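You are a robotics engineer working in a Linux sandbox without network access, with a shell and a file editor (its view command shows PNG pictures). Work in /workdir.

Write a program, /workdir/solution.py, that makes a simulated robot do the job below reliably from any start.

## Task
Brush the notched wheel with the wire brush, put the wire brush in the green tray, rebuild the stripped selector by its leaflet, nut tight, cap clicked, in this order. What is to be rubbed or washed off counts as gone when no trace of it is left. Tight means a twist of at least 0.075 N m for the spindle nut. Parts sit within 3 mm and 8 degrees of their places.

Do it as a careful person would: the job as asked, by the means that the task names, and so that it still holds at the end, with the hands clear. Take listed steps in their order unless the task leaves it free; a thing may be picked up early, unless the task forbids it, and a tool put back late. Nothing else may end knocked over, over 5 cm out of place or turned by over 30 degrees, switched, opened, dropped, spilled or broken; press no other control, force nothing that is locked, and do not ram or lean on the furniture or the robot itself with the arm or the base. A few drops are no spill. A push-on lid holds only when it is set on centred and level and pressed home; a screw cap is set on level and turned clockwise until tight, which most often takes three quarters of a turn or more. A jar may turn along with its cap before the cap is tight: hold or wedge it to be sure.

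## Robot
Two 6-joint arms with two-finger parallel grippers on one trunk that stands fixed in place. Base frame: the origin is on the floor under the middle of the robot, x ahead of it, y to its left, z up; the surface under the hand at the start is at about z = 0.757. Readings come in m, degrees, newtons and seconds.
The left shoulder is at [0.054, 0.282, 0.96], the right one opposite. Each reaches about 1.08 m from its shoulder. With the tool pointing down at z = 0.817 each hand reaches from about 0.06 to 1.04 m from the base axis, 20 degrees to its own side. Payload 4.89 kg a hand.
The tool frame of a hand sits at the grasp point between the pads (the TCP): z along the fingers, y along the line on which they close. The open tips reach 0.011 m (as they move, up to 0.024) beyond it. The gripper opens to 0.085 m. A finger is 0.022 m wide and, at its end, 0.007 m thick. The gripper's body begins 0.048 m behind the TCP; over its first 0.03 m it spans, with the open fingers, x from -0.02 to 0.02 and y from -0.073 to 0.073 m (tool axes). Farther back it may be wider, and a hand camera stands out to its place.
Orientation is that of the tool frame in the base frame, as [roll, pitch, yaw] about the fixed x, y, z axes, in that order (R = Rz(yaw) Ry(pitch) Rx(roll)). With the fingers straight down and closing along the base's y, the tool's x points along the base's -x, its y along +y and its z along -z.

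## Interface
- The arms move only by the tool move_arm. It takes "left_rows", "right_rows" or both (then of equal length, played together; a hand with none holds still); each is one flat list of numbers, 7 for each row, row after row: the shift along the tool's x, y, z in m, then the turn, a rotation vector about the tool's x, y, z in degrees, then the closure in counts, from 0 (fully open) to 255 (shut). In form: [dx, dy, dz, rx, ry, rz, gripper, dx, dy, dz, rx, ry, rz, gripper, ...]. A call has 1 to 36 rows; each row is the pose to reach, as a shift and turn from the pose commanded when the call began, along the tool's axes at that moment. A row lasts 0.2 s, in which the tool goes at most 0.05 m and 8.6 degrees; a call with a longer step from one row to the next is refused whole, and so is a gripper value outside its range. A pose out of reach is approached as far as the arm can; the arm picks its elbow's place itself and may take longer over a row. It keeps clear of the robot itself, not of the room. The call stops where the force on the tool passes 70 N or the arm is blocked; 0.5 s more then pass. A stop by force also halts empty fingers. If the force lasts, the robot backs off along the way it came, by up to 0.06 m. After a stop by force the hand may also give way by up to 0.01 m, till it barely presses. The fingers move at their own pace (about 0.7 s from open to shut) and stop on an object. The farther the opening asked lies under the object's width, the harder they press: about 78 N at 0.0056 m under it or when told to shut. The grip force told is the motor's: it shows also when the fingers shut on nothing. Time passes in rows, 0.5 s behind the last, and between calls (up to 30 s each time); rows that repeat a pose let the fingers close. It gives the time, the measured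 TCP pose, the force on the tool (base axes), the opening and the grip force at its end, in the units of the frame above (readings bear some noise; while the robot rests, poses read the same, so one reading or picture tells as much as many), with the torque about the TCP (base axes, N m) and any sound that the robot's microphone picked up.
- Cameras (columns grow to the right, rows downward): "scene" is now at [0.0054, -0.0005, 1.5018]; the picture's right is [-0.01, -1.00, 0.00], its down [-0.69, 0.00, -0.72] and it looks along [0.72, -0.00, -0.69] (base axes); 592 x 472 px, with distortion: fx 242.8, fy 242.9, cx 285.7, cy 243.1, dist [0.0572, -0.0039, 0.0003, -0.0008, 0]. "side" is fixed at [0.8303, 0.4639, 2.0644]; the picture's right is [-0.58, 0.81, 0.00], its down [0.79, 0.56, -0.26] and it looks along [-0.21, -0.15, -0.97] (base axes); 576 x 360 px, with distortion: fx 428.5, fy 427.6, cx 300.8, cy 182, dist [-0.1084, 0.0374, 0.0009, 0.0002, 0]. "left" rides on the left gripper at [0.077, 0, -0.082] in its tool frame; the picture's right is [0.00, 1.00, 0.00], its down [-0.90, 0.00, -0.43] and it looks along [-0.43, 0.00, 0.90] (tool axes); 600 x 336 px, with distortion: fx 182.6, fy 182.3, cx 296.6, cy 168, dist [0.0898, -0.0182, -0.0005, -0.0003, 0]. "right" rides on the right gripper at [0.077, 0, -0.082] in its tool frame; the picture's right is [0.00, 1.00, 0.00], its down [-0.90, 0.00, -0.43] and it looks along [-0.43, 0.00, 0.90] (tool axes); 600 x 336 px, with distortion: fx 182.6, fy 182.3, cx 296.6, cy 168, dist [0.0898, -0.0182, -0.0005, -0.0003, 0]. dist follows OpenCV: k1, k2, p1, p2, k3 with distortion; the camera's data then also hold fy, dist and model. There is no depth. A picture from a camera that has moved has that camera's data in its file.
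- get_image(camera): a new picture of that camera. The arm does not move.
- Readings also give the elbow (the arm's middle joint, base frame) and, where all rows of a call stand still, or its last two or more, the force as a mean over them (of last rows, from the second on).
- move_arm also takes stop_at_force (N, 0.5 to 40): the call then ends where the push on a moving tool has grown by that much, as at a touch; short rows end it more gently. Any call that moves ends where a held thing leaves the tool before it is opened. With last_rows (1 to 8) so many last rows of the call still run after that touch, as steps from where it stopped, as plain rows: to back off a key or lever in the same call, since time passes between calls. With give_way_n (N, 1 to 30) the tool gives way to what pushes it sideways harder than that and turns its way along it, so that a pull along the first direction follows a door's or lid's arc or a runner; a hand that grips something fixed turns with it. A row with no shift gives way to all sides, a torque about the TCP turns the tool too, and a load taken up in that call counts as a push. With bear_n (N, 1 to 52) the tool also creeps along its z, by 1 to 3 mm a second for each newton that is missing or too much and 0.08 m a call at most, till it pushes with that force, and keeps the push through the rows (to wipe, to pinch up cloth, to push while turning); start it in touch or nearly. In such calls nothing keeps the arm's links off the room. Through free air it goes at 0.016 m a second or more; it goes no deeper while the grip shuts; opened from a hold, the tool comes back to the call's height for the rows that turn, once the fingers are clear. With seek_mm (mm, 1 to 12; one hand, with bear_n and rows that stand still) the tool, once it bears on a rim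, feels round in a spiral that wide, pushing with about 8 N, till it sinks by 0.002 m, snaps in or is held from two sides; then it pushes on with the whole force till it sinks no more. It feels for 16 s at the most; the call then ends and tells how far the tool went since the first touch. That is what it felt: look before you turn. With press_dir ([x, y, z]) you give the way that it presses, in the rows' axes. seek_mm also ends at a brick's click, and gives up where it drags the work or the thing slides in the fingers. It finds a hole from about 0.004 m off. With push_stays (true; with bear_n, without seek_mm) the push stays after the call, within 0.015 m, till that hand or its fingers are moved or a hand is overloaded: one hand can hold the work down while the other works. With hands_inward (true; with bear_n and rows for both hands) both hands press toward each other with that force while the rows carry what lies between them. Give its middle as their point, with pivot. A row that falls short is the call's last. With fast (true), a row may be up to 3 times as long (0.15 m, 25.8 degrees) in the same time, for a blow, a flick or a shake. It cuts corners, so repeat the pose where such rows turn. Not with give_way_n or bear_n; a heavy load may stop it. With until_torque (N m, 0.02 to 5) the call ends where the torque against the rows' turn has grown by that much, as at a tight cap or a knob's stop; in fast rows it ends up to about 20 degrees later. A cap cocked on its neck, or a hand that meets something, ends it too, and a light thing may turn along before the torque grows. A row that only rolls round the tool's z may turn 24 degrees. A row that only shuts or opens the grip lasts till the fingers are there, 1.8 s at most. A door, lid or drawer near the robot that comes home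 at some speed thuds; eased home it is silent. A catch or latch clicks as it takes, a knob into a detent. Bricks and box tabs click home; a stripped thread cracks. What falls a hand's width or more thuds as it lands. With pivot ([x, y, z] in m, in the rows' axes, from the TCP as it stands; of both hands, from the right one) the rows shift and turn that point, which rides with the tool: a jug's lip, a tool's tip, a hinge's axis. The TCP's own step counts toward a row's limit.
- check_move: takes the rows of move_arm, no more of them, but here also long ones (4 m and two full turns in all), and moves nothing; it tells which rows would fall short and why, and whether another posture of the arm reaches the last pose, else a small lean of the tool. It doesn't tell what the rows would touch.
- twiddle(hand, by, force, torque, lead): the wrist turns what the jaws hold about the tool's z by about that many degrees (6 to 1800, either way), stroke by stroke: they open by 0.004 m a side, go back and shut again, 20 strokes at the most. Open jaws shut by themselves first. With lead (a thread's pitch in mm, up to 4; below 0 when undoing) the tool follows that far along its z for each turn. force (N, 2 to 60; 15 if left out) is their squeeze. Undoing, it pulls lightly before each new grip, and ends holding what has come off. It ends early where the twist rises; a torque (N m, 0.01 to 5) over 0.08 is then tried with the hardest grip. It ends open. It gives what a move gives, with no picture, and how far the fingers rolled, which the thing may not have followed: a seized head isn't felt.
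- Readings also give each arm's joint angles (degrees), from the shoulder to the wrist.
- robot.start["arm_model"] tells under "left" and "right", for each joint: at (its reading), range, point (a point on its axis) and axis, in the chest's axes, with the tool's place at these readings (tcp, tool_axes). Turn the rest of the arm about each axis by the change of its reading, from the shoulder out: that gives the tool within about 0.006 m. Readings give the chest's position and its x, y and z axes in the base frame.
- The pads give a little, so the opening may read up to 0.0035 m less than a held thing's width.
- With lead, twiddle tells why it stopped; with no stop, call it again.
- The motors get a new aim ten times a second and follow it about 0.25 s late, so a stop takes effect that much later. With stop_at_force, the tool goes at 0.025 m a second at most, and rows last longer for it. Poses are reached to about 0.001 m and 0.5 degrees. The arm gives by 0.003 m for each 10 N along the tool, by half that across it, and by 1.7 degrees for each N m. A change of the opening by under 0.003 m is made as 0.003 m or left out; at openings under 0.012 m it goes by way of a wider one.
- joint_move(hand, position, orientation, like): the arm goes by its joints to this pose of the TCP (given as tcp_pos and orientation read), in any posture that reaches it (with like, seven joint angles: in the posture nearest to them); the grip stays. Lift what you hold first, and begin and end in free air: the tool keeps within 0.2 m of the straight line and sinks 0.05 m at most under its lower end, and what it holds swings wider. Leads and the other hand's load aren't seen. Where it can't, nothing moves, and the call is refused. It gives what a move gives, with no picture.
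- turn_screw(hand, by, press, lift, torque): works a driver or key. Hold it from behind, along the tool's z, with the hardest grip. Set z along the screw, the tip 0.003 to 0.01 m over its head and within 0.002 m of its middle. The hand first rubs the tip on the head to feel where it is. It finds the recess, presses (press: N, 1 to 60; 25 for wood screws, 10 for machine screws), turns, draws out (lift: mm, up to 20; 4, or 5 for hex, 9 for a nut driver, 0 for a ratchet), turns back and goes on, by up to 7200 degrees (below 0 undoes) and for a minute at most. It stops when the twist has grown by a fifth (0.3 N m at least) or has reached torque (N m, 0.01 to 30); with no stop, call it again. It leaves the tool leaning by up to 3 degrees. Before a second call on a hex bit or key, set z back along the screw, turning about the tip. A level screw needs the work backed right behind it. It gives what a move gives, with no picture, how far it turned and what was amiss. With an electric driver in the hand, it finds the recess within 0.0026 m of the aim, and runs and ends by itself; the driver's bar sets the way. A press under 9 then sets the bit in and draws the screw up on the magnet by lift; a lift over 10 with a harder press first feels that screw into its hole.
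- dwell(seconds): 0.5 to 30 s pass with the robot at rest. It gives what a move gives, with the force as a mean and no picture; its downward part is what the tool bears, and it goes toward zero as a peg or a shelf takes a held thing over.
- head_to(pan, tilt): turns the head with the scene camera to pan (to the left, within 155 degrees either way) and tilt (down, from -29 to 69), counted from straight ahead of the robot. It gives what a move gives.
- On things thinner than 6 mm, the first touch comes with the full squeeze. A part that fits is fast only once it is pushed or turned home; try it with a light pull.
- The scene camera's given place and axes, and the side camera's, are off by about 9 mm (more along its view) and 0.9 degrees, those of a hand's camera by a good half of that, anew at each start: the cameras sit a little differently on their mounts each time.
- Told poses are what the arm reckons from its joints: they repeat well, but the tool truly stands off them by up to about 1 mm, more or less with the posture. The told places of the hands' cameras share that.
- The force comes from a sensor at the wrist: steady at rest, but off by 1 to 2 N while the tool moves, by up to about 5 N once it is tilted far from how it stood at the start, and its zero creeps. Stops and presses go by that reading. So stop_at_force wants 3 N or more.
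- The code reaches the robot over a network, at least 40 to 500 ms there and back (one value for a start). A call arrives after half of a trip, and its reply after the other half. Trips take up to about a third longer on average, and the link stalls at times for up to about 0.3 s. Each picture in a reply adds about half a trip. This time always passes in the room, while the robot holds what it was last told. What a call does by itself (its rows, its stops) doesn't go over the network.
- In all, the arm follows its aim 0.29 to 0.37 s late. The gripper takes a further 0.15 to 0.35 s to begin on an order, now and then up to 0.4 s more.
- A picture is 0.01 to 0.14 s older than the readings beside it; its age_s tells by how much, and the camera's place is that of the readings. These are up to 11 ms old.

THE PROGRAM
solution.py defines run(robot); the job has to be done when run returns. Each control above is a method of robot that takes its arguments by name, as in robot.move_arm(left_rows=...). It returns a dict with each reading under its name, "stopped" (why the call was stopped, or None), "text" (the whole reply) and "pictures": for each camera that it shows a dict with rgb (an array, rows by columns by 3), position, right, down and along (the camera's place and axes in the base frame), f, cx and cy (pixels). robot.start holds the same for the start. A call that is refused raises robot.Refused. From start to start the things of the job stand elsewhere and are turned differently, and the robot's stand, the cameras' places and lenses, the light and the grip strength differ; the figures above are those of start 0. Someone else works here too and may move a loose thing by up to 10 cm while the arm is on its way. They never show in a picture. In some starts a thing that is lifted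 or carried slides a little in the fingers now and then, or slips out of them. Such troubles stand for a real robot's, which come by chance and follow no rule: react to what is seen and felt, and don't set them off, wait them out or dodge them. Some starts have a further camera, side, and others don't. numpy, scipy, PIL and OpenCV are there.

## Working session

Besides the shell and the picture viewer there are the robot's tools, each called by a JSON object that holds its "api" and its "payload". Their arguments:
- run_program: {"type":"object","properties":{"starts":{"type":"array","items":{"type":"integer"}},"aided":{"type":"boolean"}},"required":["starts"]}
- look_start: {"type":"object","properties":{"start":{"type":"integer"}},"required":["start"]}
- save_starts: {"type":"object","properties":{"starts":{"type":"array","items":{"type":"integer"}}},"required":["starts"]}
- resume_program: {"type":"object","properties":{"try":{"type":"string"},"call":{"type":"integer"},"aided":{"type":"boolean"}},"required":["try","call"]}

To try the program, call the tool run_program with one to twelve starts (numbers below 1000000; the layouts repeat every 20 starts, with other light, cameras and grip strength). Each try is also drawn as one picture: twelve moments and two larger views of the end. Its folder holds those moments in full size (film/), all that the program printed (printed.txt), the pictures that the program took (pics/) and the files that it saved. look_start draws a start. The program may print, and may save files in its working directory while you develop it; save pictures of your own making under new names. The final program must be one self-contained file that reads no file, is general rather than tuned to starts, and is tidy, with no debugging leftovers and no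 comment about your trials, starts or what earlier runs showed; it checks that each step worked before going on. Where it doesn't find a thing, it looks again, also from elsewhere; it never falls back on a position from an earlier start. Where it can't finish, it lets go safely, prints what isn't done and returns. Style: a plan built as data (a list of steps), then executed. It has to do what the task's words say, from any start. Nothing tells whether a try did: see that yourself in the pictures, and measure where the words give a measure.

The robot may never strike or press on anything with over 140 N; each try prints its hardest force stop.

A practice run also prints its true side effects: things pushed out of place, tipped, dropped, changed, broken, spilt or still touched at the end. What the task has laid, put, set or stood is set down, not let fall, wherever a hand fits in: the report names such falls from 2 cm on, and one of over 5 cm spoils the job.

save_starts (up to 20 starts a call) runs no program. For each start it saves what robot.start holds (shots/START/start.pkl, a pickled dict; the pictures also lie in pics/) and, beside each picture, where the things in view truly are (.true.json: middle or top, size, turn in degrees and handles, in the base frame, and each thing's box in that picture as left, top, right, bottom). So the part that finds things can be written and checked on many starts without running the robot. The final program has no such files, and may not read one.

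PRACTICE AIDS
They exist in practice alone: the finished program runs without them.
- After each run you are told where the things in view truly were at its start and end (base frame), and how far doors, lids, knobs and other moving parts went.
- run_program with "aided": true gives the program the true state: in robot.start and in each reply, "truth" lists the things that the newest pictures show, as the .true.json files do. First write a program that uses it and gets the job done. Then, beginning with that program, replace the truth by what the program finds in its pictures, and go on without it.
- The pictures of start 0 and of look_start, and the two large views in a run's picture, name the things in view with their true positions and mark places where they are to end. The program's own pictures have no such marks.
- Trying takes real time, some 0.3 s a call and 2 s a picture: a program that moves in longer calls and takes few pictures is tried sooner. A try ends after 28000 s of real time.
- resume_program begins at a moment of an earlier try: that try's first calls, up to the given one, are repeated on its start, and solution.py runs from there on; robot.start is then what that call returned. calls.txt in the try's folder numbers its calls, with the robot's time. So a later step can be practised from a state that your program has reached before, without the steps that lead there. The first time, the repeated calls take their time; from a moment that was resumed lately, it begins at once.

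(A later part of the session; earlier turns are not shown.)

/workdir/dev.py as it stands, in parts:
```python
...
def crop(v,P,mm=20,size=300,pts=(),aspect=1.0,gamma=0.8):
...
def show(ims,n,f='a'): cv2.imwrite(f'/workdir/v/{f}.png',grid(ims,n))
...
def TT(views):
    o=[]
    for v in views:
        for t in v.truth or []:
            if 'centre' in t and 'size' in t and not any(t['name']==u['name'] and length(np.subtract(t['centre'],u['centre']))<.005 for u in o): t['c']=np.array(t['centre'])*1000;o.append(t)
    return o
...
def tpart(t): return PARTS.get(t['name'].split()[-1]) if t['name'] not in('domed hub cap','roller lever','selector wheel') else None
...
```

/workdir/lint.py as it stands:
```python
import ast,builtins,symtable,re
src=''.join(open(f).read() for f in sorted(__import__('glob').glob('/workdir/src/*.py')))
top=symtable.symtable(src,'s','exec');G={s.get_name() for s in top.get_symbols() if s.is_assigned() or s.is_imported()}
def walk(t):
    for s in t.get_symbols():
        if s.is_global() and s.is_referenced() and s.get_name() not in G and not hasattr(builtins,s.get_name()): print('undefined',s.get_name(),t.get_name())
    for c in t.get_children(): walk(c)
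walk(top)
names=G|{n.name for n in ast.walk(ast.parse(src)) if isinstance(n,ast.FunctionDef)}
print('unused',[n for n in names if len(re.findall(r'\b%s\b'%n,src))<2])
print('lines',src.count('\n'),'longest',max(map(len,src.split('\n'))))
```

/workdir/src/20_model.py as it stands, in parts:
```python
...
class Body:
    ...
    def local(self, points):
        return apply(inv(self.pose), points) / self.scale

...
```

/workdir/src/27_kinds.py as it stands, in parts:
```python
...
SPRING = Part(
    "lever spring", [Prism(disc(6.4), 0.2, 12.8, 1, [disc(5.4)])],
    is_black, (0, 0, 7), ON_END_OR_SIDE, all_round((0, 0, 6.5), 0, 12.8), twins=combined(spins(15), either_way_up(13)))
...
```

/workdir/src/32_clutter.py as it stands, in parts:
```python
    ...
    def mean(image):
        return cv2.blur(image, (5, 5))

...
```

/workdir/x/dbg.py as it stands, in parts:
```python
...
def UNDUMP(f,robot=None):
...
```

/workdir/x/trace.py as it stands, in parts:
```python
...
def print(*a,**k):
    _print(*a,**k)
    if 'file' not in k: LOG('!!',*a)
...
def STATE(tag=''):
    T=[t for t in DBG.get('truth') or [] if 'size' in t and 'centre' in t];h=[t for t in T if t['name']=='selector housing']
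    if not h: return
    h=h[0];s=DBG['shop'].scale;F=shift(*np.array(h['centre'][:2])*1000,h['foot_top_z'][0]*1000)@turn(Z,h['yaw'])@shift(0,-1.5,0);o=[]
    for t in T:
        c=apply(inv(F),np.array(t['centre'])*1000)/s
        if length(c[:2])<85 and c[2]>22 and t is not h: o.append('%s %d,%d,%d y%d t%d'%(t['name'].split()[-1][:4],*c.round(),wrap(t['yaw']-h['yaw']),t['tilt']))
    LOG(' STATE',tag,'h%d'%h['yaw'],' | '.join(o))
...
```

```bash
cd /workdir; X='^[0-9]* rate \|pick\| gap [0-9.]* of\|true-held.* $\|confirm\|STATE' W=170 ./lg 029_start3; grep STATE runs/029_start3/log.txt | tail -1
```

```text
482 resumed /workdir/runs/027_start3/c_8_482_927.9.p
483 STEP 8 screw the nut tight
493 search nut L1.01 [-80.8 -61.6 3.6] y99 t2
514 hold [-0.58 0. 0. ] [0. 0. 0.]
516 touch [-0.1 0.4 90.4] y90 gap 12.4 F [-1.3 -0.5 1.5] Tz 0.0
517 twiddle [0.4 0.9 88.5] y90 gap 19.6 F [-1.2 -0.8 0.3] Tz -0.03
518 twiddle [-0.1 -0.1 85.8] y90 gap 19.6 F [-1. -0.3 0. ] Tz -0.01
519 twiddle [0.2 0.2 83.6] y90 gap 19.6 F [-1. -0.5 -0.4] Tz -0.02
520 > twiddle fingers rolled: 35.0 | strokes: 2 | stopped: the twist at the wrist rose to the torque asked for
520 twiddle [0.4 -0.1 83.7] y113 gap 19.6 F [-0.5 -0.6 0.4] Tz -0.02
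522 >  row 12 (left hand): the torque grew by the amount asked
522 force [-1.5 0.2 1.8] [-0.06 -0.16 0.11] z 871.3
533 SEAT nut L0.72 [0.1 -0.3 -0.4] [0. 0. 7.] [0.3 -7.1]
534 STEP 9 turn the wheel back to its middle notch
552 STEP 10 put on the spring
580 hold [-0.06 0. 0. ] [0. 0. 0.]
582 touch [-43.5 26.8 62. ] y-31 gap 12.4 F [-1.6 -0.9 1.1] Tz 0.01
593 SEAT spring L1.11 [0.4 0.3 0.3] [-0. 1. -1.] [-2.7 0.3]
594 STEP 11 put on the detent lever
603 plan_move to lever L1.36 [255.1 -223.4 -2.9] y150 t90 tool tilt 40
613 touch [280.2 -241.8 6.1] y148 gap 36.3 F [-0.5 0.7 0.9] Tz -0.09
625 search lever L1.11 [258.2 -225.2 -3.8] y155 t90
625 plan_move to lever L1.11 [255.1 -223.4 -0.7] y-67 t4 tool tilt 31
634 touch [280.5 -230.9 2. ] y-67 gap 35.2 F [-0.4 -0.2 0.8] Tz -0.04
645 search lever L1.36 [257.3 -221.8 -3. ] y-66 t18
667 hold [0.07 0. 0. ] [0. 0. 0.]
669 touch [-43.7 27. 89. ] y-9 gap 13.1 F [-0.6 -0.1 1.3] Tz 0.0
670 touch [-44. 27. 84.7] y-9 gap 13.1 F [-0.7 0.4 0.6] Tz -0.02
671 > move_arm the left tool went since the first touch: [0.0002, 0.0007, 0.0001] | stopped in row 3 (left hand): it sank and bears again, or is held from two sides
671 feel_round [-44.3 27.1 75.5] y-9 gap 13.1 F [-0.5 0.2 1.2] Tz 0.01
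674 touch [-44.7 27.5 75.8] y0 gap 13.1 F [-1.1 -0.2 0.5] Tz -0.02
684 SEAT lever L1.23 [-0.2 0.1 -0.3] [4. -1. 0.] [0.2 -0.3]
685 STEP 12 put on the cap
715 hold [-0.29 0. 0. ] [0. 0. 0.]
717 touch [-44.1 26.5 85.1] y90 gap 13.1 F [-1.3 -0.7 1.4] Tz 0.0
727 SEAT cap L1.24 [-0.4 -0.2 0.5] [-2. -2. 0.] [-0.2 1.3]
728 STEP 13 press the cap until it clicks
743 force [-1.3 -0.6 12.3] [0.15 -0.15 0. ] z 880.1
744 force [-2.1 -0.3 16.4] [0.13 -0.13 0. ] z 880.0
745 force [-1.9 -1.9 18.3] [0.09 -0.15 0. ] z 880.0
746 force [-3.7 -0.5 22.4] [0.15 -0.12 0. ] z 879.9
747 force [-4.2 0. 26.4] [0.13 0. 0.01] z 879.8
748 force [-1.9 -1.5 30.2] [0.1 -0.15 0. ] z 879.8
749 > move_arm heard: snap
749 force [-3.1 0. 32.5] [0.16 -0.03 0.01] z 878.6
752 STEP 14 put on the brass shoe
782 hold [-0.38 0. 0. ] [0. 0. 0.]
784 touch [-0.3 -47.4 33.1] y0 gap 17.3 F [-1.3 -0.5 1.5] Tz -0.01
785 touch [-0.3 -47.4 33.3] y0 gap 17.3 F [-1.1 -0.4 0.4] Tz -0.01
798 SEAT shoe L1.48 [-0.6 0.6 0.8] [0. 0. -1.] [0.3 -0.5]
799 STEP 15 plug in the back cable adjuster
829 hold [-0.72 0. 0. ] [0. 0. 0.]
831 touch [62.2 31.6 69.9] y0 gap 12.0 F [-0.4 -0.2 0.6] Tz -0.01
832 touch [62.3 31.9 69.3] y0 gap 12.0 F [-0.2 -0.7 1.1] Tz 0.02
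843 SEAT adjuster L1.48 [1. -0.2 -0.7] [-3. 2. -1.] [0. -0.6]
844 STEP 16 plug in the front cable adjuster
874 hold [-0.32 0. 0. ] [0. 0. 0.]
876 touch [62.1 9.8 70.2] y-0 gap 12.0 F [-0.4 -0.1 -0.1] Tz -0.08
877 touch [62.1 9.7 69.7] y-0 gap 12.0 F [0.1 0.8 0.7] Tz -0.1
888 SEAT adjuster L1.37 [0.6 -0.3 -0.8] [-3. 0. -1.] [-0.5 -0.9]
889 STEP 17 see that the wheel still stands straight
890 STEP 18 see that the wire brush is still in the green tray
898 ALL DONE
909 END 399 MB []
[888|1727|c71]  STATE  h-90 whee 1,1,74 y-1 t0 | arm 0,-21,35 y-1 t0 | spin 0,1,58 y-1 t0 | spri -44,27,69 y68 t0 | leve -44,15,74 y-3 t4 | shoe 0,-47,39 y-180 t0 | adju 62,31,70 y89 t93 | adju 62,10,70 y89 t93 | nut 0,1,88 y175 t0 | cap -44,27,90 y-78 t0
```

```bash
cd /workdir; mkdir -p bak && cp -r src bak/src029; cat > sm <<'E'
#!/bin/sh
# sm RUNPREFIX : short summary of each try
for d in runs/$1_*; do echo "== $d"; grep -h '!!\|CRASH\|Error\|FAILED\|ALL DONE\|END \|NOT THERE\|GO miss\|logfail\|passed to\|heard: [^s]\|dirty\|feel_round' $d/log.txt | sed 's/  */ /g; s/\[ /[/g; s/^\[\([0-9]*\)|[0-9]*|c[0-9]*\]/\1/; s/ gap.*//; s/ | stopped.*//; s/> move_arm heard: //' | cut -c1-${W:-110} | tr '\n' ';'; echo; grep STATE $d/log.txt | tail -1 | sed 's/.*STATE *//; s/ t0//g'; done
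E
chmod +x sm
```

```text
(no output)
```

{"api": "run_program", "payload": {"starts": [2,4,5,6,7,9], "aided": true}}

```text
start 2: the program ran to its end; ended at 1660 s after 978 calls; force stops 0; side effects: none; picture: runs/030_start2/film.png
truly, at the start (base frame, m): wire brush middle [0.889, -0.198, 0.771], turned 148.0 degrees; notched wheel middle [0.672, 0.014, 0.782], turned 84.0 degrees; green tray top [0.608, -0.346, 0.761], turned -79.0 degrees; shift arm middle [0.574, 0.184, 0.775], turned -50.0 degrees; selector spindle middle [0.67, -0.064, 0.797], turned -96.0 degrees; lever spring middle [0.519, 0.012, 0.763], turned -20.0 degrees; detent lever middle [0.754, 0.313, 0.771], turned 158.0 degrees; brass shoe middle [0.561, 0.441, 0.762], turned 166.0 degrees; cable adjuster middle [0.565, -0.048, 0.771], turned -6.0 degrees; cable adjuster middle [0.558, -0.11, 0.771], turned -6.0 degrees; spindle nut middle [0.658, 0.292, 0.77], turned 146.0 degrees; black pivot cap middle [0.643, 0.373, 0.77], turned 65.0 degrees; selector housing middle [0.684, 0.139, 0.809], turned -96.0 degrees; selector parts board middle [0.639, 0.134, 0.77], turned -96.0 degrees; green tray middle [0.608, -0.346, 0.763], turned -79.0 degrees; selector wheel middle [0.929, 0.323, 0.805], turned to 0.0 degrees (shut -36.0, open 36.0)
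truly, at the end (base frame, m): wire brush middle [0.61, -0.345, 0.775], turned 101.0 degrees; notched wheel middle [0.683, 0.138, 0.837], turned -98.0 degrees; green tray top [0.608, -0.346, 0.761], turned -79.0 degrees; shift arm middle [0.662, 0.141, 0.799], turned -97.0 degrees; selector spindle middle [0.683, 0.139, 0.821], turned -98.0 degrees; lever spring middle [0.714, 0.178, 0.832], turned 55.0 degrees; detent lever middle [0.702, 0.179, 0.837], turned -99.0 degrees; brass shoe middle [0.637, 0.145, 0.803], turned 83.0 degrees; cable adjuster middle [0.706, 0.075, 0.833], turned -8.0 degrees; cable adjuster middle [0.685, 0.078, 0.833], turned -8.0 degrees; spindle nut middle [0.683, 0.138, 0.85], turned 52.0 degrees; black pivot cap middle [0.713, 0.178, 0.852], turned 51.0 degrees; piston middle [0.47, -0.562, 0.786], turned -66.0 degrees; stator plate middle [0.445, -0.644, 0.767], turned -86.0 degrees; green tray middle [0.608, -0.346, 0.763], turned -79.0 degrees
truly, parts that move: selector wheel turns from -36 (shut) to 36 (open) degrees: 0 at the start, 0 to 0 on the way, 0 at the end; degreaser spray trigger turns from 0 (shut) to 20 (open) degrees: -0 at the start, -0 to -0 on the way, -0 at the end; roller lever turns from 0 (shut) to 18 (open) degrees: 0.1 at the start, 0.1 to 0.1 on the way, 0.1 at the end; lever roller turns from 0 (shut) to 360 (open) degrees: 0.2 at the start, 0.2 to 0.2 on the way, 0.2 at the end

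start 4: the program ran to its end; ended at 1680 s after 975 calls; force stops 0; side effects: none; picture: runs/030_start4/film.png
truly, at the start (base frame, m): wire brush middle [1.028, -0.02, 0.78], turned -151.0 degrees; notched wheel middle [0.751, 0.076, 0.79], turned 103.0 degrees; green tray top [0.818, -0.356, 0.769], turned -78.0 degrees; shift arm middle [0.616, 0.059, 0.783], turned -102.0 degrees; selector spindle middle [0.774, 0.003, 0.805], turned -77.0 degrees; lever spring middle [0.537, 0.295, 0.772], turned -75.0 degrees; detent lever middle [0.518, 0.36, 0.771], turned 66.0 degrees; brass shoe middle [0.677, 0.328, 0.779], turned 158.0 degrees; cable adjuster middle [0.671, -0.015, 0.779], turned 13.0 degrees; cable adjuster middle [0.684, -0.075, 0.779], turned 13.0 degrees; spindle nut middle [0.652, 0.289, 0.779], turned 124.0 degrees; black pivot cap middle [0.588, 0.32, 0.779], turned 55.0 degrees; selector parts board middle [0.681, 0.177, 0.779], turned -77.0 degrees; selector housing middle [0.722, 0.196, 0.817], turned -77.0 degrees; green tray middle [0.818, -0.356, 0.772], turned -78.0 degrees; piston middle [0.749, -0.535, 0.797], turned -47.0 degrees
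truly, at the end (base frame, m): wire brush middle [0.817, -0.354, 0.784], turned 102.0 degrees; notched wheel middle [0.72, 0.195, 0.845], turned -79.0 degrees; green tray top [0.818, -0.356, 0.77], turned -78.0 degrees; shift arm middle [0.7, 0.191, 0.807], turned -77.0 degrees; selector spindle middle [0.721, 0.196, 0.829], turned -79.0 degrees; lever spring middle [0.736, 0.242, 0.839], turned 174.0 degrees; detent lever middle [0.725, 0.241, 0.845], turned -82.0 degrees; brass shoe middle [0.676, 0.186, 0.811], turned 103.0 degrees; cable adjuster middle [0.742, 0.14, 0.84], turned -15.0 degrees; cable adjuster middle [0.762, 0.145, 0.84], turned 11.0 degrees; spindle nut middle [0.721, 0.196, 0.858], turned -13.0 degrees; black pivot cap middle [0.736, 0.242, 0.859], turned 64.0 degrees; gear selector leaflet middle [0.558, 0.804, 0.89], turned -80.0 degrees; piston middle [0.749, -0.535, 0.797], turned -47.0 degrees
truly, parts that move: roller lever turns from 0 (shut) to 18 (open) degrees: 0 at the start, 0 to 0 on the way, 0 at the end; selector wheel turns from -36 (shut) to 36 (open) degrees: 0 at the start, 0 to 0 on the way, 0 at the end; degreaser spray trigger turns from 0 (shut) to 20 (open) degrees: -0 at the start, -0 to -0 on the way, -0 at the end; lever roller turns from 0 (shut) to 360 (open) degrees: 0.1 at the start, 0.1 to 0.1 on the way, 0.1 at the end
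plug in the front cable adjuster: the cable adjuster does not go home

start 5: the program ran to its end; ended at 1869 s after 925 calls; force stops 0; side effects: none; picture: runs/030_start5/film.png
truly, at the start (base frame, m): wire brush middle [0.866, -0.458, 0.778], turned 141.0 degrees; notched wheel middle [0.732, -0.193, 0.789], turned 78.0 degrees; green tray top [0.608, -0.547, 0.768], turned -99.0 degrees; shift arm middle [0.64, -0.132, 0.782], turned 73.0 degrees; selector spindle middle [0.723, -0.267, 0.803], turned -102.0 degrees; lever spring middle [0.848, 0.213, 0.771], turned 177.0 degrees; detent lever middle [0.751, 0.234, 0.77], turned 112.0 degrees; brass shoe middle [0.808, 0.092, 0.778], turned -76.0 degrees; cable adjuster middle [0.624, -0.242, 0.778], turned -12.0 degrees; cable adjuster middle [0.612, -0.3, 0.778], turned -12.0 degrees; spindle nut middle [0.758, 0.084, 0.777], turned 136.0 degrees; black pivot cap middle [0.784, 0.134, 0.778], turned -44.0 degrees; green tray middle [0.608, -0.547, 0.771], turned -99.0 degrees; selector parts board middle [0.712, -0.075, 0.778], turned -102.0 degrees; selector housing middle [0.756, -0.075, 0.815], turned -102.0 degrees; piston middle [0.475, -0.751, 0.795], turned -72.0 degrees
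truly, at the end (base frame, m): wire brush middle [0.61, -0.548, 0.782], turned 81.0 degrees; notched wheel middle [0.755, -0.076, 0.842], turned -104.0 degrees; green tray top [0.608, -0.547, 0.768], turned -99.0 degrees; shift arm middle [0.735, -0.07, 0.805], turned -103.0 degrees; selector spindle middle [0.755, -0.075, 0.826], turned -104.0 degrees; lever spring middle [0.787, -0.041, 0.836], turned -135.0 degrees; detent lever middle [0.777, -0.038, 0.842], turned -105.0 degrees; brass shoe middle [0.711, -0.065, 0.809], turned -105.0 degrees; cable adjuster middle [0.771, -0.138, 0.837], turned -13.0 degrees; cable adjuster middle [0.751, -0.134, 0.837], turned -14.0 degrees; spindle nut middle [0.755, -0.075, 0.854], turned -93.0 degrees; black pivot cap middle [0.787, -0.04, 0.856], turned -39.0 degrees; green tray middle [0.608, -0.547, 0.771], turned -99.0 degrees; piston middle [0.475, -0.751, 0.795], turned -72.0 degrees
truly, parts that move: roller lever turns from 0 (shut) to 18 (open) degrees: 0 at the start, 0 to 0 on the way, 0 at the end; selector wheel turns from -36 (shut) to 36 (open) degrees: 0 at the start, 0 to 0 on the way, 0 at the end; degreaser spray trigger turns from 0 (shut) to 20 (open) degrees: -0 at the start, -0 to -0 on the way, -0 at the end; lever roller turns from 0 (shut) to 360 (open) degrees: 0 at the start, 0 to 0 on the way, 0 at the end
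put on the notched wheel: the notched wheel has been moved

start 6: the program ran to its end; ended at 1599 s after 895 calls; force stops 0; side effects: none; picture: runs/030_start6/film.png
truly, at the start (base frame, m): wire brush middle [0.887, -0.159, 0.775], turned 88.0 degrees; notched wheel middle [0.65, -0.074, 0.778], turned 93.0 degrees; green tray top [0.617, -0.386, 0.765], turned -88.0 degrees; shift arm middle [0.599, 0.117, 0.779], turned 108.0 degrees; selector spindle middle [0.708, -0.073, 0.801], turned -94.0 degrees; lever spring middle [0.741, 0.006, 0.776], turned 180.0 degrees; detent lever middle [0.771, 0.332, 0.775], turned 141.0 degrees; brass shoe middle [0.672, 0.226, 0.774], turned -152.0 degrees; cable adjuster middle [0.604, -0.062, 0.775], turned -4.0 degrees; cable adjuster middle [0.6, -0.124, 0.775], turned -4.0 degrees; spindle nut middle [0.668, 0.278, 0.774], turned -48.0 degrees; black pivot cap middle [0.701, 0.314, 0.774], turned -57.0 degrees; green tray middle [0.617, -0.386, 0.768], turned -88.0 degrees; selector housing middle [0.712, 0.127, 0.812], turned -94.0 degrees; selector parts board middle [0.668, 0.12, 0.774], turned -94.0 degrees; piston middle [0.533, -0.583, 0.791], turned -64.0 degrees
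truly, at the end (base frame, m): wire brush middle [0.618, -0.386, 0.779], turned -88.0 degrees; notched wheel middle [0.711, 0.127, 0.84], turned -94.0 degrees; green tray top [0.618, -0.386, 0.765], turned -88.0 degrees; shift arm middle [0.691, 0.129, 0.802], turned -94.0 degrees; selector spindle middle [0.711, 0.128, 0.825], turned -95.0 degrees; lever spring middle [0.739, 0.167, 0.835], turned -41.0 degrees; detent lever middle [0.727, 0.169, 0.841], turned -97.0 degrees; brass shoe middle [0.665, 0.131, 0.807], turned -96.0 degrees; cable adjuster middle [0.737, 0.066, 0.836], turned -5.0 degrees; cable adjuster middle [0.716, 0.068, 0.836], turned -5.0 degrees; spindle nut middle [0.711, 0.128, 0.853], turned 67.0 degrees; black pivot cap middle [0.739, 0.168, 0.855], turned -63.0 degrees; piston middle [0.533, -0.583, 0.791], turned -64.0 degrees; stator plate middle [0.513, -0.666, 0.771], turned -84.0 degrees; green tray middle [0.618, -0.386, 0.768], turned -88.0 degrees
truly, parts that move: roller lever turns from 0 (shut) to 18 (open) degrees: 0.1 at the start, 0.1 to 0.1 on the way, 0.1 at the end; selector wheel turns from -36 (shut) to 36 (open) degrees: 0 at the start, 0 to 0 on the way, 0 at the end; lever roller turns from 0 (shut) to 360 (open) degrees: 0.2 at the start, 0.2 to 0.2 on the way, 0.2 at the end; degreaser spray trigger turns from 0 (shut) to 20 (open) degrees: -0 at the start, -0 to -0 on the way, -0 at the end
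brush the notched wheel: the wire brush has been moved

start 7: the program ran to its end; ended at 1752 s after 995 calls; force stops 0; side effects: none; picture: runs/030_start7/film.png
truly, at the start (base frame, m): wire brush middle [0.911, -0.253, 0.764], turned 69.0 degrees; notched wheel middle [0.766, -0.146, 0.775], turned -82.0 degrees; green tray top [0.654, -0.495, 0.754], turned -98.0 degrees; shift arm middle [0.715, -0.296, 0.768], turned 168.0 degrees; selector spindle middle [0.748, -0.206, 0.79], turned -97.0 degrees; lever spring middle [0.681, -0.175, 0.765], turned -111.0 degrees; detent lever middle [0.66, 0.053, 0.764], turned 77.0 degrees; brass shoe middle [0.675, 0.244, 0.763], turned 89.0 degrees; cable adjuster middle [0.645, -0.189, 0.764], turned -7.0 degrees; cable adjuster middle [0.637, -0.251, 0.764], turned -7.0 degrees; spindle nut middle [0.694, 0.152, 0.763], turned 143.0 degrees; black pivot cap middle [0.673, 0.191, 0.763], turned -96.0 degrees; selector housing middle [0.763, -0.006, 0.802], turned -97.0 degrees; selector parts board middle [0.718, -0.01, 0.763], turned -97.0 degrees; green tray middle [0.654, -0.495, 0.757], turned -98.0 degrees
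truly, at the end (base frame, m): wire brush middle [0.654, -0.495, 0.768], turned -97.0 degrees; notched wheel middle [0.762, -0.005, 0.83], turned -98.0 degrees; green tray top [0.654, -0.495, 0.754], turned -98.0 degrees; shift arm middle [0.741, -0.002, 0.792], turned -98.0 degrees; detent lever middle [0.78, 0.035, 0.83], turned -98.0 degrees; brass shoe middle [0.716, 0.001, 0.796], turned 80.0 degrees; cable adjuster middle [0.784, -0.067, 0.825], turned -8.0 degrees; cable adjuster middle [0.764, -0.065, 0.825], turned -39.0 degrees; spindle nut middle [0.762, -0.005, 0.842], turned -115.0 degrees; black pivot cap middle [0.791, 0.034, 0.844], turned -99.0 degrees; piston middle [0.548, -0.705, 0.782], turned -67.0 degrees; green tray middle [0.654, -0.495, 0.757], turned -98.0 degrees
truly, parts that move: roller lever turns from 0 (shut) to 18 (open) degrees: 0.1 at the start, 0.1 to 0.1 on the way, 0.1 at the end; selector wheel turns from -36 (shut) to 36 (open) degrees: 0 at the start, 0 to 0 on the way, 0 at the end; degreaser spray trigger turns from 0 (shut) to 20 (open) degrees: -0 at the start, -0 to -0 on the way, -0 at the end; lever roller turns from 0 (shut) to 360 (open) degrees: 0.2 at the start, 0.2 to 0.2 on the way, 0.2 at the end
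plug in the back cable adjuster: the cable adjuster does not go home
plug in the back cable adjuster: the cable adjuster does not go home
plug in the front cable adjuster: the cable adjuster has slid in the fingers

start 9: the program ran to its end; ended at 1511 s after 858 calls; force stops 0; side effects: none; picture: runs/030_start9/film.png
truly, at the start (base frame, m): wire brush middle [0.824, -0.085, 0.767], turned -175.0 degrees; notched wheel middle [0.694, 0.069, 0.771], turned 161.0 degrees; green tray top [0.539, -0.298, 0.757], turned -104.0 degrees; shift arm middle [0.63, 0.364, 0.77], turned -28.0 degrees; selector spindle middle [0.639, -0.004, 0.792], turned -94.0 degrees; lever spring middle [0.7, 0.364, 0.768], turned 2.0 degrees; detent lever middle [0.723, 0.489, 0.758], turned 139.0 degrees; brass shoe middle [0.63, 0.477, 0.766], turned -53.0 degrees; cable adjuster middle [0.536, 0.008, 0.767], turned -4.0 degrees; cable adjuster middle [0.532, -0.053, 0.767], turned -4.0 degrees; spindle nut middle [0.642, 0.299, 0.766], turned 154.0 degrees; black pivot cap middle [0.558, 0.335, 0.766], turned 76.0 degrees; roller lever middle [0.89, 0.431, 0.803], turned to 0.0 degrees (shut 0.0, open 18.0); selector wheel middle [0.884, 0.388, 0.797], turned to 0.0 degrees (shut -36.0, open 36.0); selector housing middle [0.645, 0.194, 0.804], turned -94.0 degrees; green tray middle [0.539, -0.298, 0.76], turned -104.0 degrees
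truly, at the end (base frame, m): wire brush middle [0.537, -0.298, 0.771], turned -105.0 degrees; notched wheel middle [0.643, 0.193, 0.831], turned -95.0 degrees; green tray top [0.537, -0.295, 0.757], turned -104.0 degrees; shift arm middle [0.623, 0.195, 0.794], turned -94.0 degrees; selector spindle middle [0.644, 0.194, 0.816], turned -95.0 degrees; lever spring middle [0.671, 0.233, 0.826], turned 54.0 degrees; detent lever middle [0.66, 0.234, 0.831], turned -96.0 degrees; brass shoe middle [0.598, 0.197, 0.798], turned -95.0 degrees; cable adjuster middle [0.669, 0.133, 0.827], turned -5.0 degrees; cable adjuster middle [0.648, 0.135, 0.827], turned -6.0 degrees; spindle nut middle [0.644, 0.194, 0.844], turned -112.0 degrees; black pivot cap middle [0.671, 0.233, 0.846], turned 59.0 degrees; piston middle [0.461, -0.514, 0.782], turned -64.0 degrees; stator plate middle [0.44, -0.598, 0.763], turned 96.0 degrees; degreaser spray trigger middle [0.795, -0.714, 0.978], turned to -0.0 degrees (shut 0.0, open 20.0); parts wash pan middle [0.585, -0.744, 0.791], turned -94.0 degrees
truly, parts that move: roller lever turns from 0 (shut) to 18 (open) degrees: 0 at the start, 0 to 0 on the way, 0 at the end; selector wheel turns from -36 (shut) to 36 (open) degrees: 0 at the start, 0 to 0 on the way, 0 at the end; degreaser spray trigger turns from 0 (shut) to 20 (open) degrees: -0 at the start, -0 to -0 on the way, -0 at the end; lever roller turns from 0 (shut) to 360 (open) degrees: 0 at the start, 0 to 0 on the way, 0 at the end
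```

```bash
cd /workdir; ./sm 030
```

```text
== runs/030_start2
323 dirty [-35.6, -17.8, 0, 17.8, 35.6];358 dirty [];967 ALL DONE;978 END 473 MB [];
h-97 whee 1,1,75 y-1 | arm 1,-21,35 y0 | spin 0,1,58 y-1 | spri -44,27,69 y152 | leve -43,15,75 y-2 t4 | shoe 0,-48,39 y-180 | adju 63,32,70 y89 t93 | adju 63,10,70 y89 t93 | nut 1,1,88 y149 | cap -44,26,90 y148
== runs/030_start4
263 dirty [-35.6, -17.8, 0, 17.8, 35.6];298 dirty [];659 feel_round [-43.5 25.5 85.8] y90;904 !! plug in the front cable adjuster: the cable adjuster does not go home;964 ALL DONE;975 END 474 MB [];
h-77 whee 1,-1,75 y-2 | arm 0,-22,35 y0 | spin 0,1,58 y-2 | spri -44,27,69 y-109 | leve -46,15,75 y-5 t4 | shoe -1,-48,39 y-180 | adju 62,9,70 y62 t93 | adju 62,31,70 y88 t93 | nut 0,1,89 y64 | cap -44,27,90 y141
== runs/030_start5
255 dirty [-35.6, -17.8, 0, 17.8, 35.6];290 dirty [];440 NOT THERE notched wheel;440 !! put on the notched wheel: the notched wheel has been moved;734 feel_round [-44. 26.2 83.6] y90;914 ALL DONE;925 END 467 MB [];
h-102 whee 1,1,75 y-2 | arm -1,-22,35 y-1 | spin 0,1,57 y-2 | spri -43,27,68 y-33 | leve -44,16,75 y-3 t4 | shoe 0,-48,39 y-3 | adju 63,32,69 y89 t94 | adju 63,10,69 y88 t93 | nut 0,1,88 y9 | cap -44,27,90 y63
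== runs/030_start6
209 NOT THERE wire brush;209 !! brush the notched wheel: the wire brush has been moved;283 dirty [-35.6, -17.8, 0, 17.8, 35.6];321 dirty [];884 ALL DONE;895 END 487 MB [];
h-94 whee 0,1,74 y0 | arm -1,-21,34 y0 | spin -1,0,58 y-1 | spri -44,27,68 y53 | leve -45,14,75 y-3 t3 | shoe -1,-48,39 y-2 | adju 62,32,69 y89 t93 | adju 62,10,69 y89 t93 | nut -1,0,87 y161 | cap -45,27,89 y31
== runs/030_start7
242 dirty [-35.6, -17.8, 0, 17.8, 35.6];277 dirty [];775 !! plug in the back cable adjuster: the cable adjuster does not go home;836 !! plug in the back cable adjuster: the cable adjuster does not go home;920 !! plug in the front cable adjuster: the cable adjuster has slid in the fingers;983 ALL DONE;995 END 479 MB [];
h-97 whee 0,1,74 y-1 | arm 0,-22,35 y-1 | spin 0,1,58 y-2 | spri -44,26,68 y35 | leve -44,14,74 y-1 t4 | shoe 0,-48,39 y177 | adju 62,31,69 y89 t93 | adju 62,10,69 y58 t93 | nut 0,1,87 y-18 | cap -44,26,89 y-2
== runs/030_start9
245 dirty [-35.6, -17.8, 0, 17.8, 35.6];280 dirty [];847 ALL DONE;858 END 482 MB [];
h-94 whee 1,0,73 y-1 | arm 1,-22,34 y0 | spin 0,1,58 y-1 | spri -43,26,68 y148 | leve -44,15,73 y-2 t4 | adju 63,32,69 y89 t94 | adju 62,9,69 y88 t93 | nut 0,1,87 y-18 | cap -43,26,89 y153
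```

```bash
cd /workdir; cat > st <<'E'
#!/bin/sh
# st RUN step [laststep]
a=$(grep "STEP $2 " runs/$1/log.txt | sed 's/^\[\([0-9]*\).*/\1/'); b=$(grep "STEP $((${3:-$2}+1)) " runs/$1/log.txt | sed 's/^\[\([0-9]*\).*/\1/')
./lg $1 $a ${b:-99999} | sed 's/ 0\. 0\. \] \[0\. 0\. 0\.\]/]/'
E
chmod +x st; export X='^[0-9]* rate \|STATE\|search'; ./st 030_start4 16; ./st 030_start7 15 16;  ./st 030_start4 11 | tail -6; grep STATE runs/030_start4/log.txt | grep -o "^.[0-9]*\|leve -4[^|]*" | tr '\n' ' ' | tail -c 500
```

```text
771 STEP 16 plug in the front cable adjuster
860 confirm adjuster L1.70 [239.7 -16.4 4.7] y-11 t0
869 pick right w 12.7 ah 6.5 open 20 cost 56 tilt 0
874 gap 12.0 of 12.0
877 true-held [1.9 0.1 -0.3] tilt 90 dyaw 90 
880 true-held [1.4 0.2 -2.7] tilt 90 dyaw 91 SLID
880 hold [-1.33]
882 touch [75.2 10. 70.3] y0 gap 12.0 F [-1. -1.4 -0.4] Tz -0.02
883 touch [75.1 10.2 70.3] y0 gap 12.0 F [-0.7 -1.7 -0.8] Tz -0.05
885 true-held [2.7 -0.1 -3. ] tilt 89 dyaw 95 
885 hold [-0.89]
887 touch [74.2 10.7 70.4] y0 gap 11.5 F [-1. 0. -1.1] Tz -0.12
888 touch [74.2 10.5 70.4] y0 gap 11.5 F [-1. -0.2 -0.6] Tz -0.11
890 true-held [3.7 -0.1 -2.7] tilt 89 dyaw 92 
890 hold [-0.06]
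892 touch [74.3 8. 70. ] y0 gap 11.5 F [-1.1 -0.5 -0.9] Tz -0.09
893 touch [74.3 8.4 70.2] y0 gap 11.5 F [-0.9 -0.5 -0.3] Tz -0.09
895 true-held [3.5 0.4 -2.5] tilt 89 dyaw 93 
895 hold [-0.16]
897 touch [73.9 9.6 71.6] y-0 gap 11.5 F [-0.8 -0.8 -0.2] Tz -0.07
898 touch [73.9 9.7 71.6] y-0 gap 11.5 F [-0.5 -1.1 -0.8] Tz -0.04
900 true-held [4.2 0.1 -2.7] tilt 89 dyaw 95 
900 hold [-0.14]
902 touch [72.4 9.9 68.4] y0 gap 11.5 F [-0.7 -0.4 -1. ] Tz -0.07
903 touch [72.7 9.7 68.8] y0 gap 11.5 F [-1. -0.9 -0.6] Tz -0.04
904 !! plug in the front cable adjuster: the cable adjuster does not go home
907 touch [160.6 -235.3 -5.8] y-60 gap 11.5 F [0.4 -1.2 0.3] Tz 0.02
918 confirm adjuster L1.49 [151.1 -227. -3.3] y-60 t0
927 pick right w 12.7 ah 6.5 open 20 cost 48 tilt 0
932 gap 12.0 of 12.0
935 true-held [0.6 -0.5 0.6] tilt 90 dyaw -163 
938 hold [-0.32]
940 touch [68.7 9.1 70.8] y-0 gap 12.0 F [-1. -0.1 -0.3] Tz -0.04
941 touch [62.8 9.3 70.8] y-0 gap 12.0 F [-1.3 -0.8 -0.7] Tz -0.07
942 touch [62.9 9.2 70.3] y-0 gap 12.0 F [-0.6 -0.3 0. ] Tz -0.05
953 SEAT adjuster L1.61 [0.7 0.1 -0.5] [-6. 3. -1.] [0.2 -0.5]
954 STEP 17 see that the wheel still stands straight
721 STEP 15 plug in the back cable adjuster
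730 confirm adjuster L1.60 [195.6 -94.1 4.8] y0 t0
739 pick right w 12.7 ah 6.5 open 20 cost 50 tilt 0
745 gap 11.9 of 12.1
748 true-held [0.7 0.2 -2.6] tilt 90 dyaw 90 SLID
751 hold [-1.26]
753 touch [72.9 32.1 69.1] y-0 gap 11.2 F [-0.9 -0.4 -1.2] Tz 0.02
754 touch [73.3 31.8 69.4] y-0 gap 11.2 F [-1.4 -0.3 -0.7] Tz 0.02
756 true-held [1.9 0.6 -2.9] tilt 90 dyaw 90 
756 hold [-0.46]
758 touch [73.3 31.9 69.9] y0 gap 11.2 F [-1.1 0.5 -1.7] Tz -0.04
759 touch [73.5 32. 70.2] y0 gap 11.2 F [-1.1 0.4 -2. ] Tz -0.04
761 true-held [2.8 0.5 -3.2] tilt 89 dyaw 90 
761 hold [-0.18]
763 touch [73.3 30. 70.5] y0 gap 11.2 F [-1. -0.2 -0.1] Tz -0.01
764 touch [73.3 30.3 70.5] y0 gap 11.2 F [-0.5 -0.5 -0.1] Tz -0.01
766 true-held [2.5 1.1 -3. ] tilt 90 dyaw 90 
766 hold [-0.1]
768 touch [73.4 31.2 71.4] y-0 gap 11.2 F [-0.7 -0.5 -0.5] Tz -0.03
769 touch [73.4 31.3 71.3] y-0 gap 11.2 F [-0.7 -0.2 -0.7] Tz -0.03
771 true-held [2.9 -0. -2.8] tilt 89 dyaw 90 
771 hold [-0.15]
773 touch [72.3 31.7 69.3] y0 gap 11.2 F [-0.8 0.2 -1. ] Tz -0.02
774 touch [71.7 32. 68.9] y0 gap 11.2 F [-1.1 -0.5 -3. ] Tz -0.05
775 !! plug in the back cable adjuster: the cable adjuster does not go home
778 touch [20.9 -234.5 -5.5] y-60 gap 11.2 F [-0.8 0.6 0.2] Tz 0.0
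790 confirm adjuster L1.40 [19.9 -227.4 -3.3] y-61 t0
800 pick right w 12.7 ah 6.5 open 20 cost 45 tilt 0
806 gap 11.9 of 12.1
809 true-held [-0.7 0.4 -0.5] tilt 91 dyaw 89 
812 hold [-0.7]
814 touch [71.4 31.4 70.2] y0 gap 11.9 F [-0.9 0.7 -0.7] Tz -0.02
815 touch [68.4 31.1 70.1] y0 gap 11.9 F [-0.6 1.1 -1. ] Tz -0.05
817 true-held [0.5 -0.1 -0.9] tilt 90 dyaw 89 
817 hold [-0.22]
819 touch [74.5 32.2 70.5] y0 gap 11.9 F [-1. 0.6 -0.5] Tz -0.04
820 touch [74.3 32.1 70.3] y0 gap 11.9 F [-1.1 0.5 -1.2] Tz -0.02
822 true-held [0.9 0.5 -0.4] tilt 91 dyaw 89 
822 hold [-0.21]
824 touch [73.9 31.2 70.2] y-0 gap 11.9 F [-0.9 0.4 -0.6] Tz -0.06
825 touch [73.4 31.1 70. ] y-0 gap 11.9 F [-0.5 0.6 -0.7] Tz -0.01
827 true-held [0.6 0.3 -1.1] tilt 91 dyaw 89 
827 hold [-0.13]
829 touch [74.1 30.9 71.2] y-0 gap 11.9 F [-1. -0.4 -1.3] Tz 0.02
830 touch [74.1 31.2 71.4] y-0 gap 11.9 F [-0.9 -0.2 -0.9] Tz 0.02
832 true-held [0.9 0.5 -2. ] tilt 90 dyaw 89 
832 hold [-0.65]
834 touch [72.2 31.5 68.9] y-0 gap 11.5 F [-0.9 0.2 -0.8] Tz 0.03
835 touch [72.3 31.5 69. ] y-0 gap 11.5 F [-0.7 0.2 -1.1] Tz 0.03
836 !! plug in the back cable adjuster: the cable adjuster does not go home
839 touch [21.8 -235.3 -4.2] y-60 gap 11.5 F [-0.8 -0.1 0.2] Tz 0.0
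851 confirm adjuster L1.44 [23.3 -225.1 -3.3] y-60 t0
862 pick right w 12.7 ah 6.5 open 20 cost 45 tilt 0
868 gap 11.9 of 12.1
871 true-held [-0.5 0.5 -0. ] tilt 89 dyaw 91 
874 hold [-0.43]
876 touch [61.9 31.6 70.4] y0 gap 11.9 F [-1.3 -0.1 -0.1] Tz -0.01
877 touch [61.9 31.6 70.1] y0 gap 11.9 F [-1.4 0.7 -0.1] Tz -0.04
889 SEAT adjuster L1.64 [0.8 0.3 -0.6] [-2. 2. -2.] [-1.7 -1.8]
890 STEP 16 plug in the front cable adjuster
899 confirm adjuster L1.51 [257.3 -95.1 4.8] y0 t0
908 pick right w 12.7 ah 6.5 open 20 cost 49 tilt 0
914 gap 11.9 of 12.1
917 true-held [0.6 0.3 -0.4] tilt 90 dyaw 90 
920 !! plug in the front cable adjuster: the cable adjuster has slid in the fingers
923 touch [21.2 -235.1 -4.7] y-60 gap 10.9 F [-0.6 0.7 0.6] Tz -0.01
935 confirm adjuster L1.39 [18.6 -226.5 -3.3] y-61 t0
945 pick right w 12.7 ah 6.5 open 20 cost 45 tilt 0
951 gap 11.9 of 12.1
954 true-held [0.1 0.6 -0.6] tilt 90 dyaw -60 
957 hold [-0.7]
959 touch [73.8 9.4 70.1] y-0 gap 11.9 F [-0.8 0.6 -0.5] Tz -0.03
960 touch [61.4 9.7 70.1] y-0 gap 11.9 F [-1.2 0. -0.3] Tz -0.02
961 touch [61.5 9.6 69.6] y-0 gap 11.9 F [-0.8 -0.3 0.9] Tz 0.02
973 SEAT adjuster L1.44 [0.8 0.1 -0.2] [-3. 2. -2.] [-2.2 -2.1]
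974 STEP 17 see that the wheel still stands straight
602 gap 13.1 of 13.3
608 hold [-0.23]
610 touch [-43.7 26.4 75.1] y-9 gap 13.1 F [0. -0.2 2.4] Tz 0.0
613 touch [-43.8 26.6 75.8] y0 gap 13.1 F [0. 0.5 1.6] Tz -0.03
624 SEAT lever L1.42 [-1. 0.3 -0.5] [4. -0. -5.] [0.5 -0.7]
625 STEP 12 put on the cap
[351 [380 [398 [423 [444 [468 [488 [517 [535 [553 [578 [597 [624 leve -45,15,75 y-5 t4  [643 leve -45,15,75 y-5 t4  [669 leve -45,15,75 y-5 t4  [690 leve -45,15,75 y-5 t4  [717 leve -45,15,75 y-5 t4  [744 leve -45,15,75 y-5 t4  [770 leve -45,15,75 y-5 t4  [869 leve -45,15,75 y-5 t4  [927 leve -46,15,75 y-5 t4  [953 leve -46,15,75 y-5 t4  
```

```bash
cd /workdir && export X='^[0-9]* rate \|STATE'; ./lg 030_start4 771 860; ./st 030_start2 1 | cut -c1-90; for r in 2 4 5 6 7 9; do grep -h "STEP" runs/030_start$r/log.txt | sed 's/^\[\([0-9]*\).*/\1/' | awk '{if(NR>1)printf "%d ",$1-p; p=$1} END{print ""}'; done; grep -h "SEAT" runs/030*/log.txt | awk '{a[$3]=a[$3] " " substr($4,2)} END{for(k in a)print k,a[k]}'; grep -h " confirm" runs/030*/log.txt | awk '{a[$3]=a[$3] " " substr($4,2)} END{for(k in a)print k,a[k]}'
```

```text
771 STEP 16 plug in the front cable adjuster
793 search nut L0.43 [-6.3 141. -1.6] y72 t86 | cap 0.42 t90 | nut 0.36 t0
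804 search nut L0.42 [-52.9 165. -2.8] y76 t85 | cap 0.40 t90
852 search adjuster L1.57 [239.7 -16.5 5.5] y-11 t1
860 confirm adjuster L1.70 [239.7 -16.4 4.7] y-11 t0
58 STEP 1 find the parts
102 along brush L1.80 [310.9 245.9 5.5] y-116 t0
102 along brush L0.67 [398.3 476.3 -0.9] y-172 t90
102 along brush L0.82 [328.9 463.8 -0.9] y-173 t90
102 along brush L0.43 [242.8 121.4 13.6] y57 t0
111 along brush L1.61 [310.4 244.1 5.8] y-116 t0
119 search adjuster L1.54 [261.3 -95.8 5.4] y0 t2 | shoe 0.63 t90
128 search adjuster L1.58 [198.3 -96. 5.3] y0 t1 | shoe 0.65 t90
147 search arm L2.09 [-32.7 -112.8 9.4] y46 t1 | arm 0.72 t90
157 search nut L1.27 [-149.3 -41.7 4.4] y121 t1 | cap 0.68 t0
165 search lever L1.51 [-181.5 50.3 5.7] y-105 t18 | lever 1.07 t180
173 search cap L1.69 [-227.9 -65.8 4.8] y102 t1 | spring 1.15 t0 | cap 0.85 t90
182 search shoe L1.76 [-285.6 -155.8 -3.1] y83 t1 | shoe 1.00 t90
192 search wheel L1.88 [125.8 3.7 17. ] y-180 t0
201 search spring L0.37 [145.4 -147.8 -2.6] y93 t7 | nut 0.35 t0 | cap 0.35 t0
273 search spring L0.28 [319.1 -3.5 -1.7] y-95 t85 | nut 0.24 t90
274 STEP 2 brush the notched wheel
58 216 86 8 25 49 44 44 49 17 64 47 45 23 65 52 65 1 
55 142 103 8 25 48 43 45 49 18 43 46 45 1 47 53 183 1 
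56 152 84 8 25 50 44 97 49 19 46 69 46 1 46 46 67 1 
55 133 135 8 28 47 45 44 49 18 46 47 43 18 45 47 66 1 
57 136 86 8 28 48 44 44 49 18 44 50 45 19 45 169 84 1 
55 144 83 7 27 49 45 43 49 18 42 68 43 22 49 48 45 1 
spindle  2.15 2.16 1.67 2.24 2.08 1.65
cap  1.29 1.30 1.60 1.36 1.15 1.39
nut  1.19 0.99 0.63 1.14 1.17 1.04
wheel  1.77 1.82 1.74 1.88 1.57 1.37
shoe  1.60 1.82 1.78 1.83 1.69 1.54
arm  1.83 1.99 1.31 1.69 1.58 1.56
adjuster  1.71 1.62 1.63 1.61 1.55 0.98 1.52 1.75 1.64 1.44 1.35 1.75
lever  1.43 1.42 0.92 1.40 1.20 1.30
spring  1.03 1.17 1.27 1.33 1.16 1.24
spindle  1.94 2.05 1.45 2.02 1.79 1.96
cap  1.76 1.67 1.81 1.79 1.79 1.78
None  as as as
nut  1.06 1.38 1.39 1.29 1.05 1.08
wheel  1.82 1.91 1.84 1.89 1.90 1.78 1.66 1.87 1.05 1.38 1.94 1.96 2.02 1.80 1.78 1.58 1.66 1.61 1.63 1.47
shoe  1.81 1.76 1.77 1.89 1.94 1.54 1.59
arm  2.06 1.96 1.69 1.90 1.48 1.87
adjuster  1.55 1.59 1.53 1.70 1.49 1.30 1.31 1.64 1.60 1.60 1.40 1.44 1.51 1.39 1.20 1.70
lever  1.56 1.73 1.80 1.27 1.70 1.75 1.78 1.07
spring  1.25 1.34 1.48 1.42 1.38 1.31
brush  1.63 1.93 1.95 1.82 2.06 2.14 2.13 1.81 1.71 1.74 1.70 1.79 2.05 2.01 1.53 1.91 1.83 1.89 1.83 1.96
```

```bash
cd /workdir && export X='^[0-9]* rate \|STATE'; ./st 030_start2 10 | head -5; cat > t.py <<'E'
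from dev import *
d=UNDUMP('runs/030_start2/s0201.p');vs=d['views'];shop=d['shop']
ts=[t for t in TT(vs) if tpart(t) is SPRING];print([(shop.board.local(t['c']),t['tilt']) for t in ts])
g=d['ground'];print(shop.board.local(g.mean(0)),len(g))
show([crop(v,g.mean(0),40,250) for v in vs],4)
E
python3 t.py
```

```text
596 STEP 10 put on the spring
616 search spring L1.28 [88.2 -167.6 -1.8] y100 t2 | cap 1.00 t0 | cap 0.59 t90
624 confirm spring L1.25 [88.4 -167.5 -2.6] y104 t0
633 pick left w 12.8 ah -3 open 20 cost 36 tilt 0
639 gap 12.4 of 12.4
[(array([ 149.63, -153.92,   -2.1 ]), 0), (array([  91.46, -174.05,   -2.1 ]), 0)]
[ 141.3  -152.27   -9.  ] 137
```

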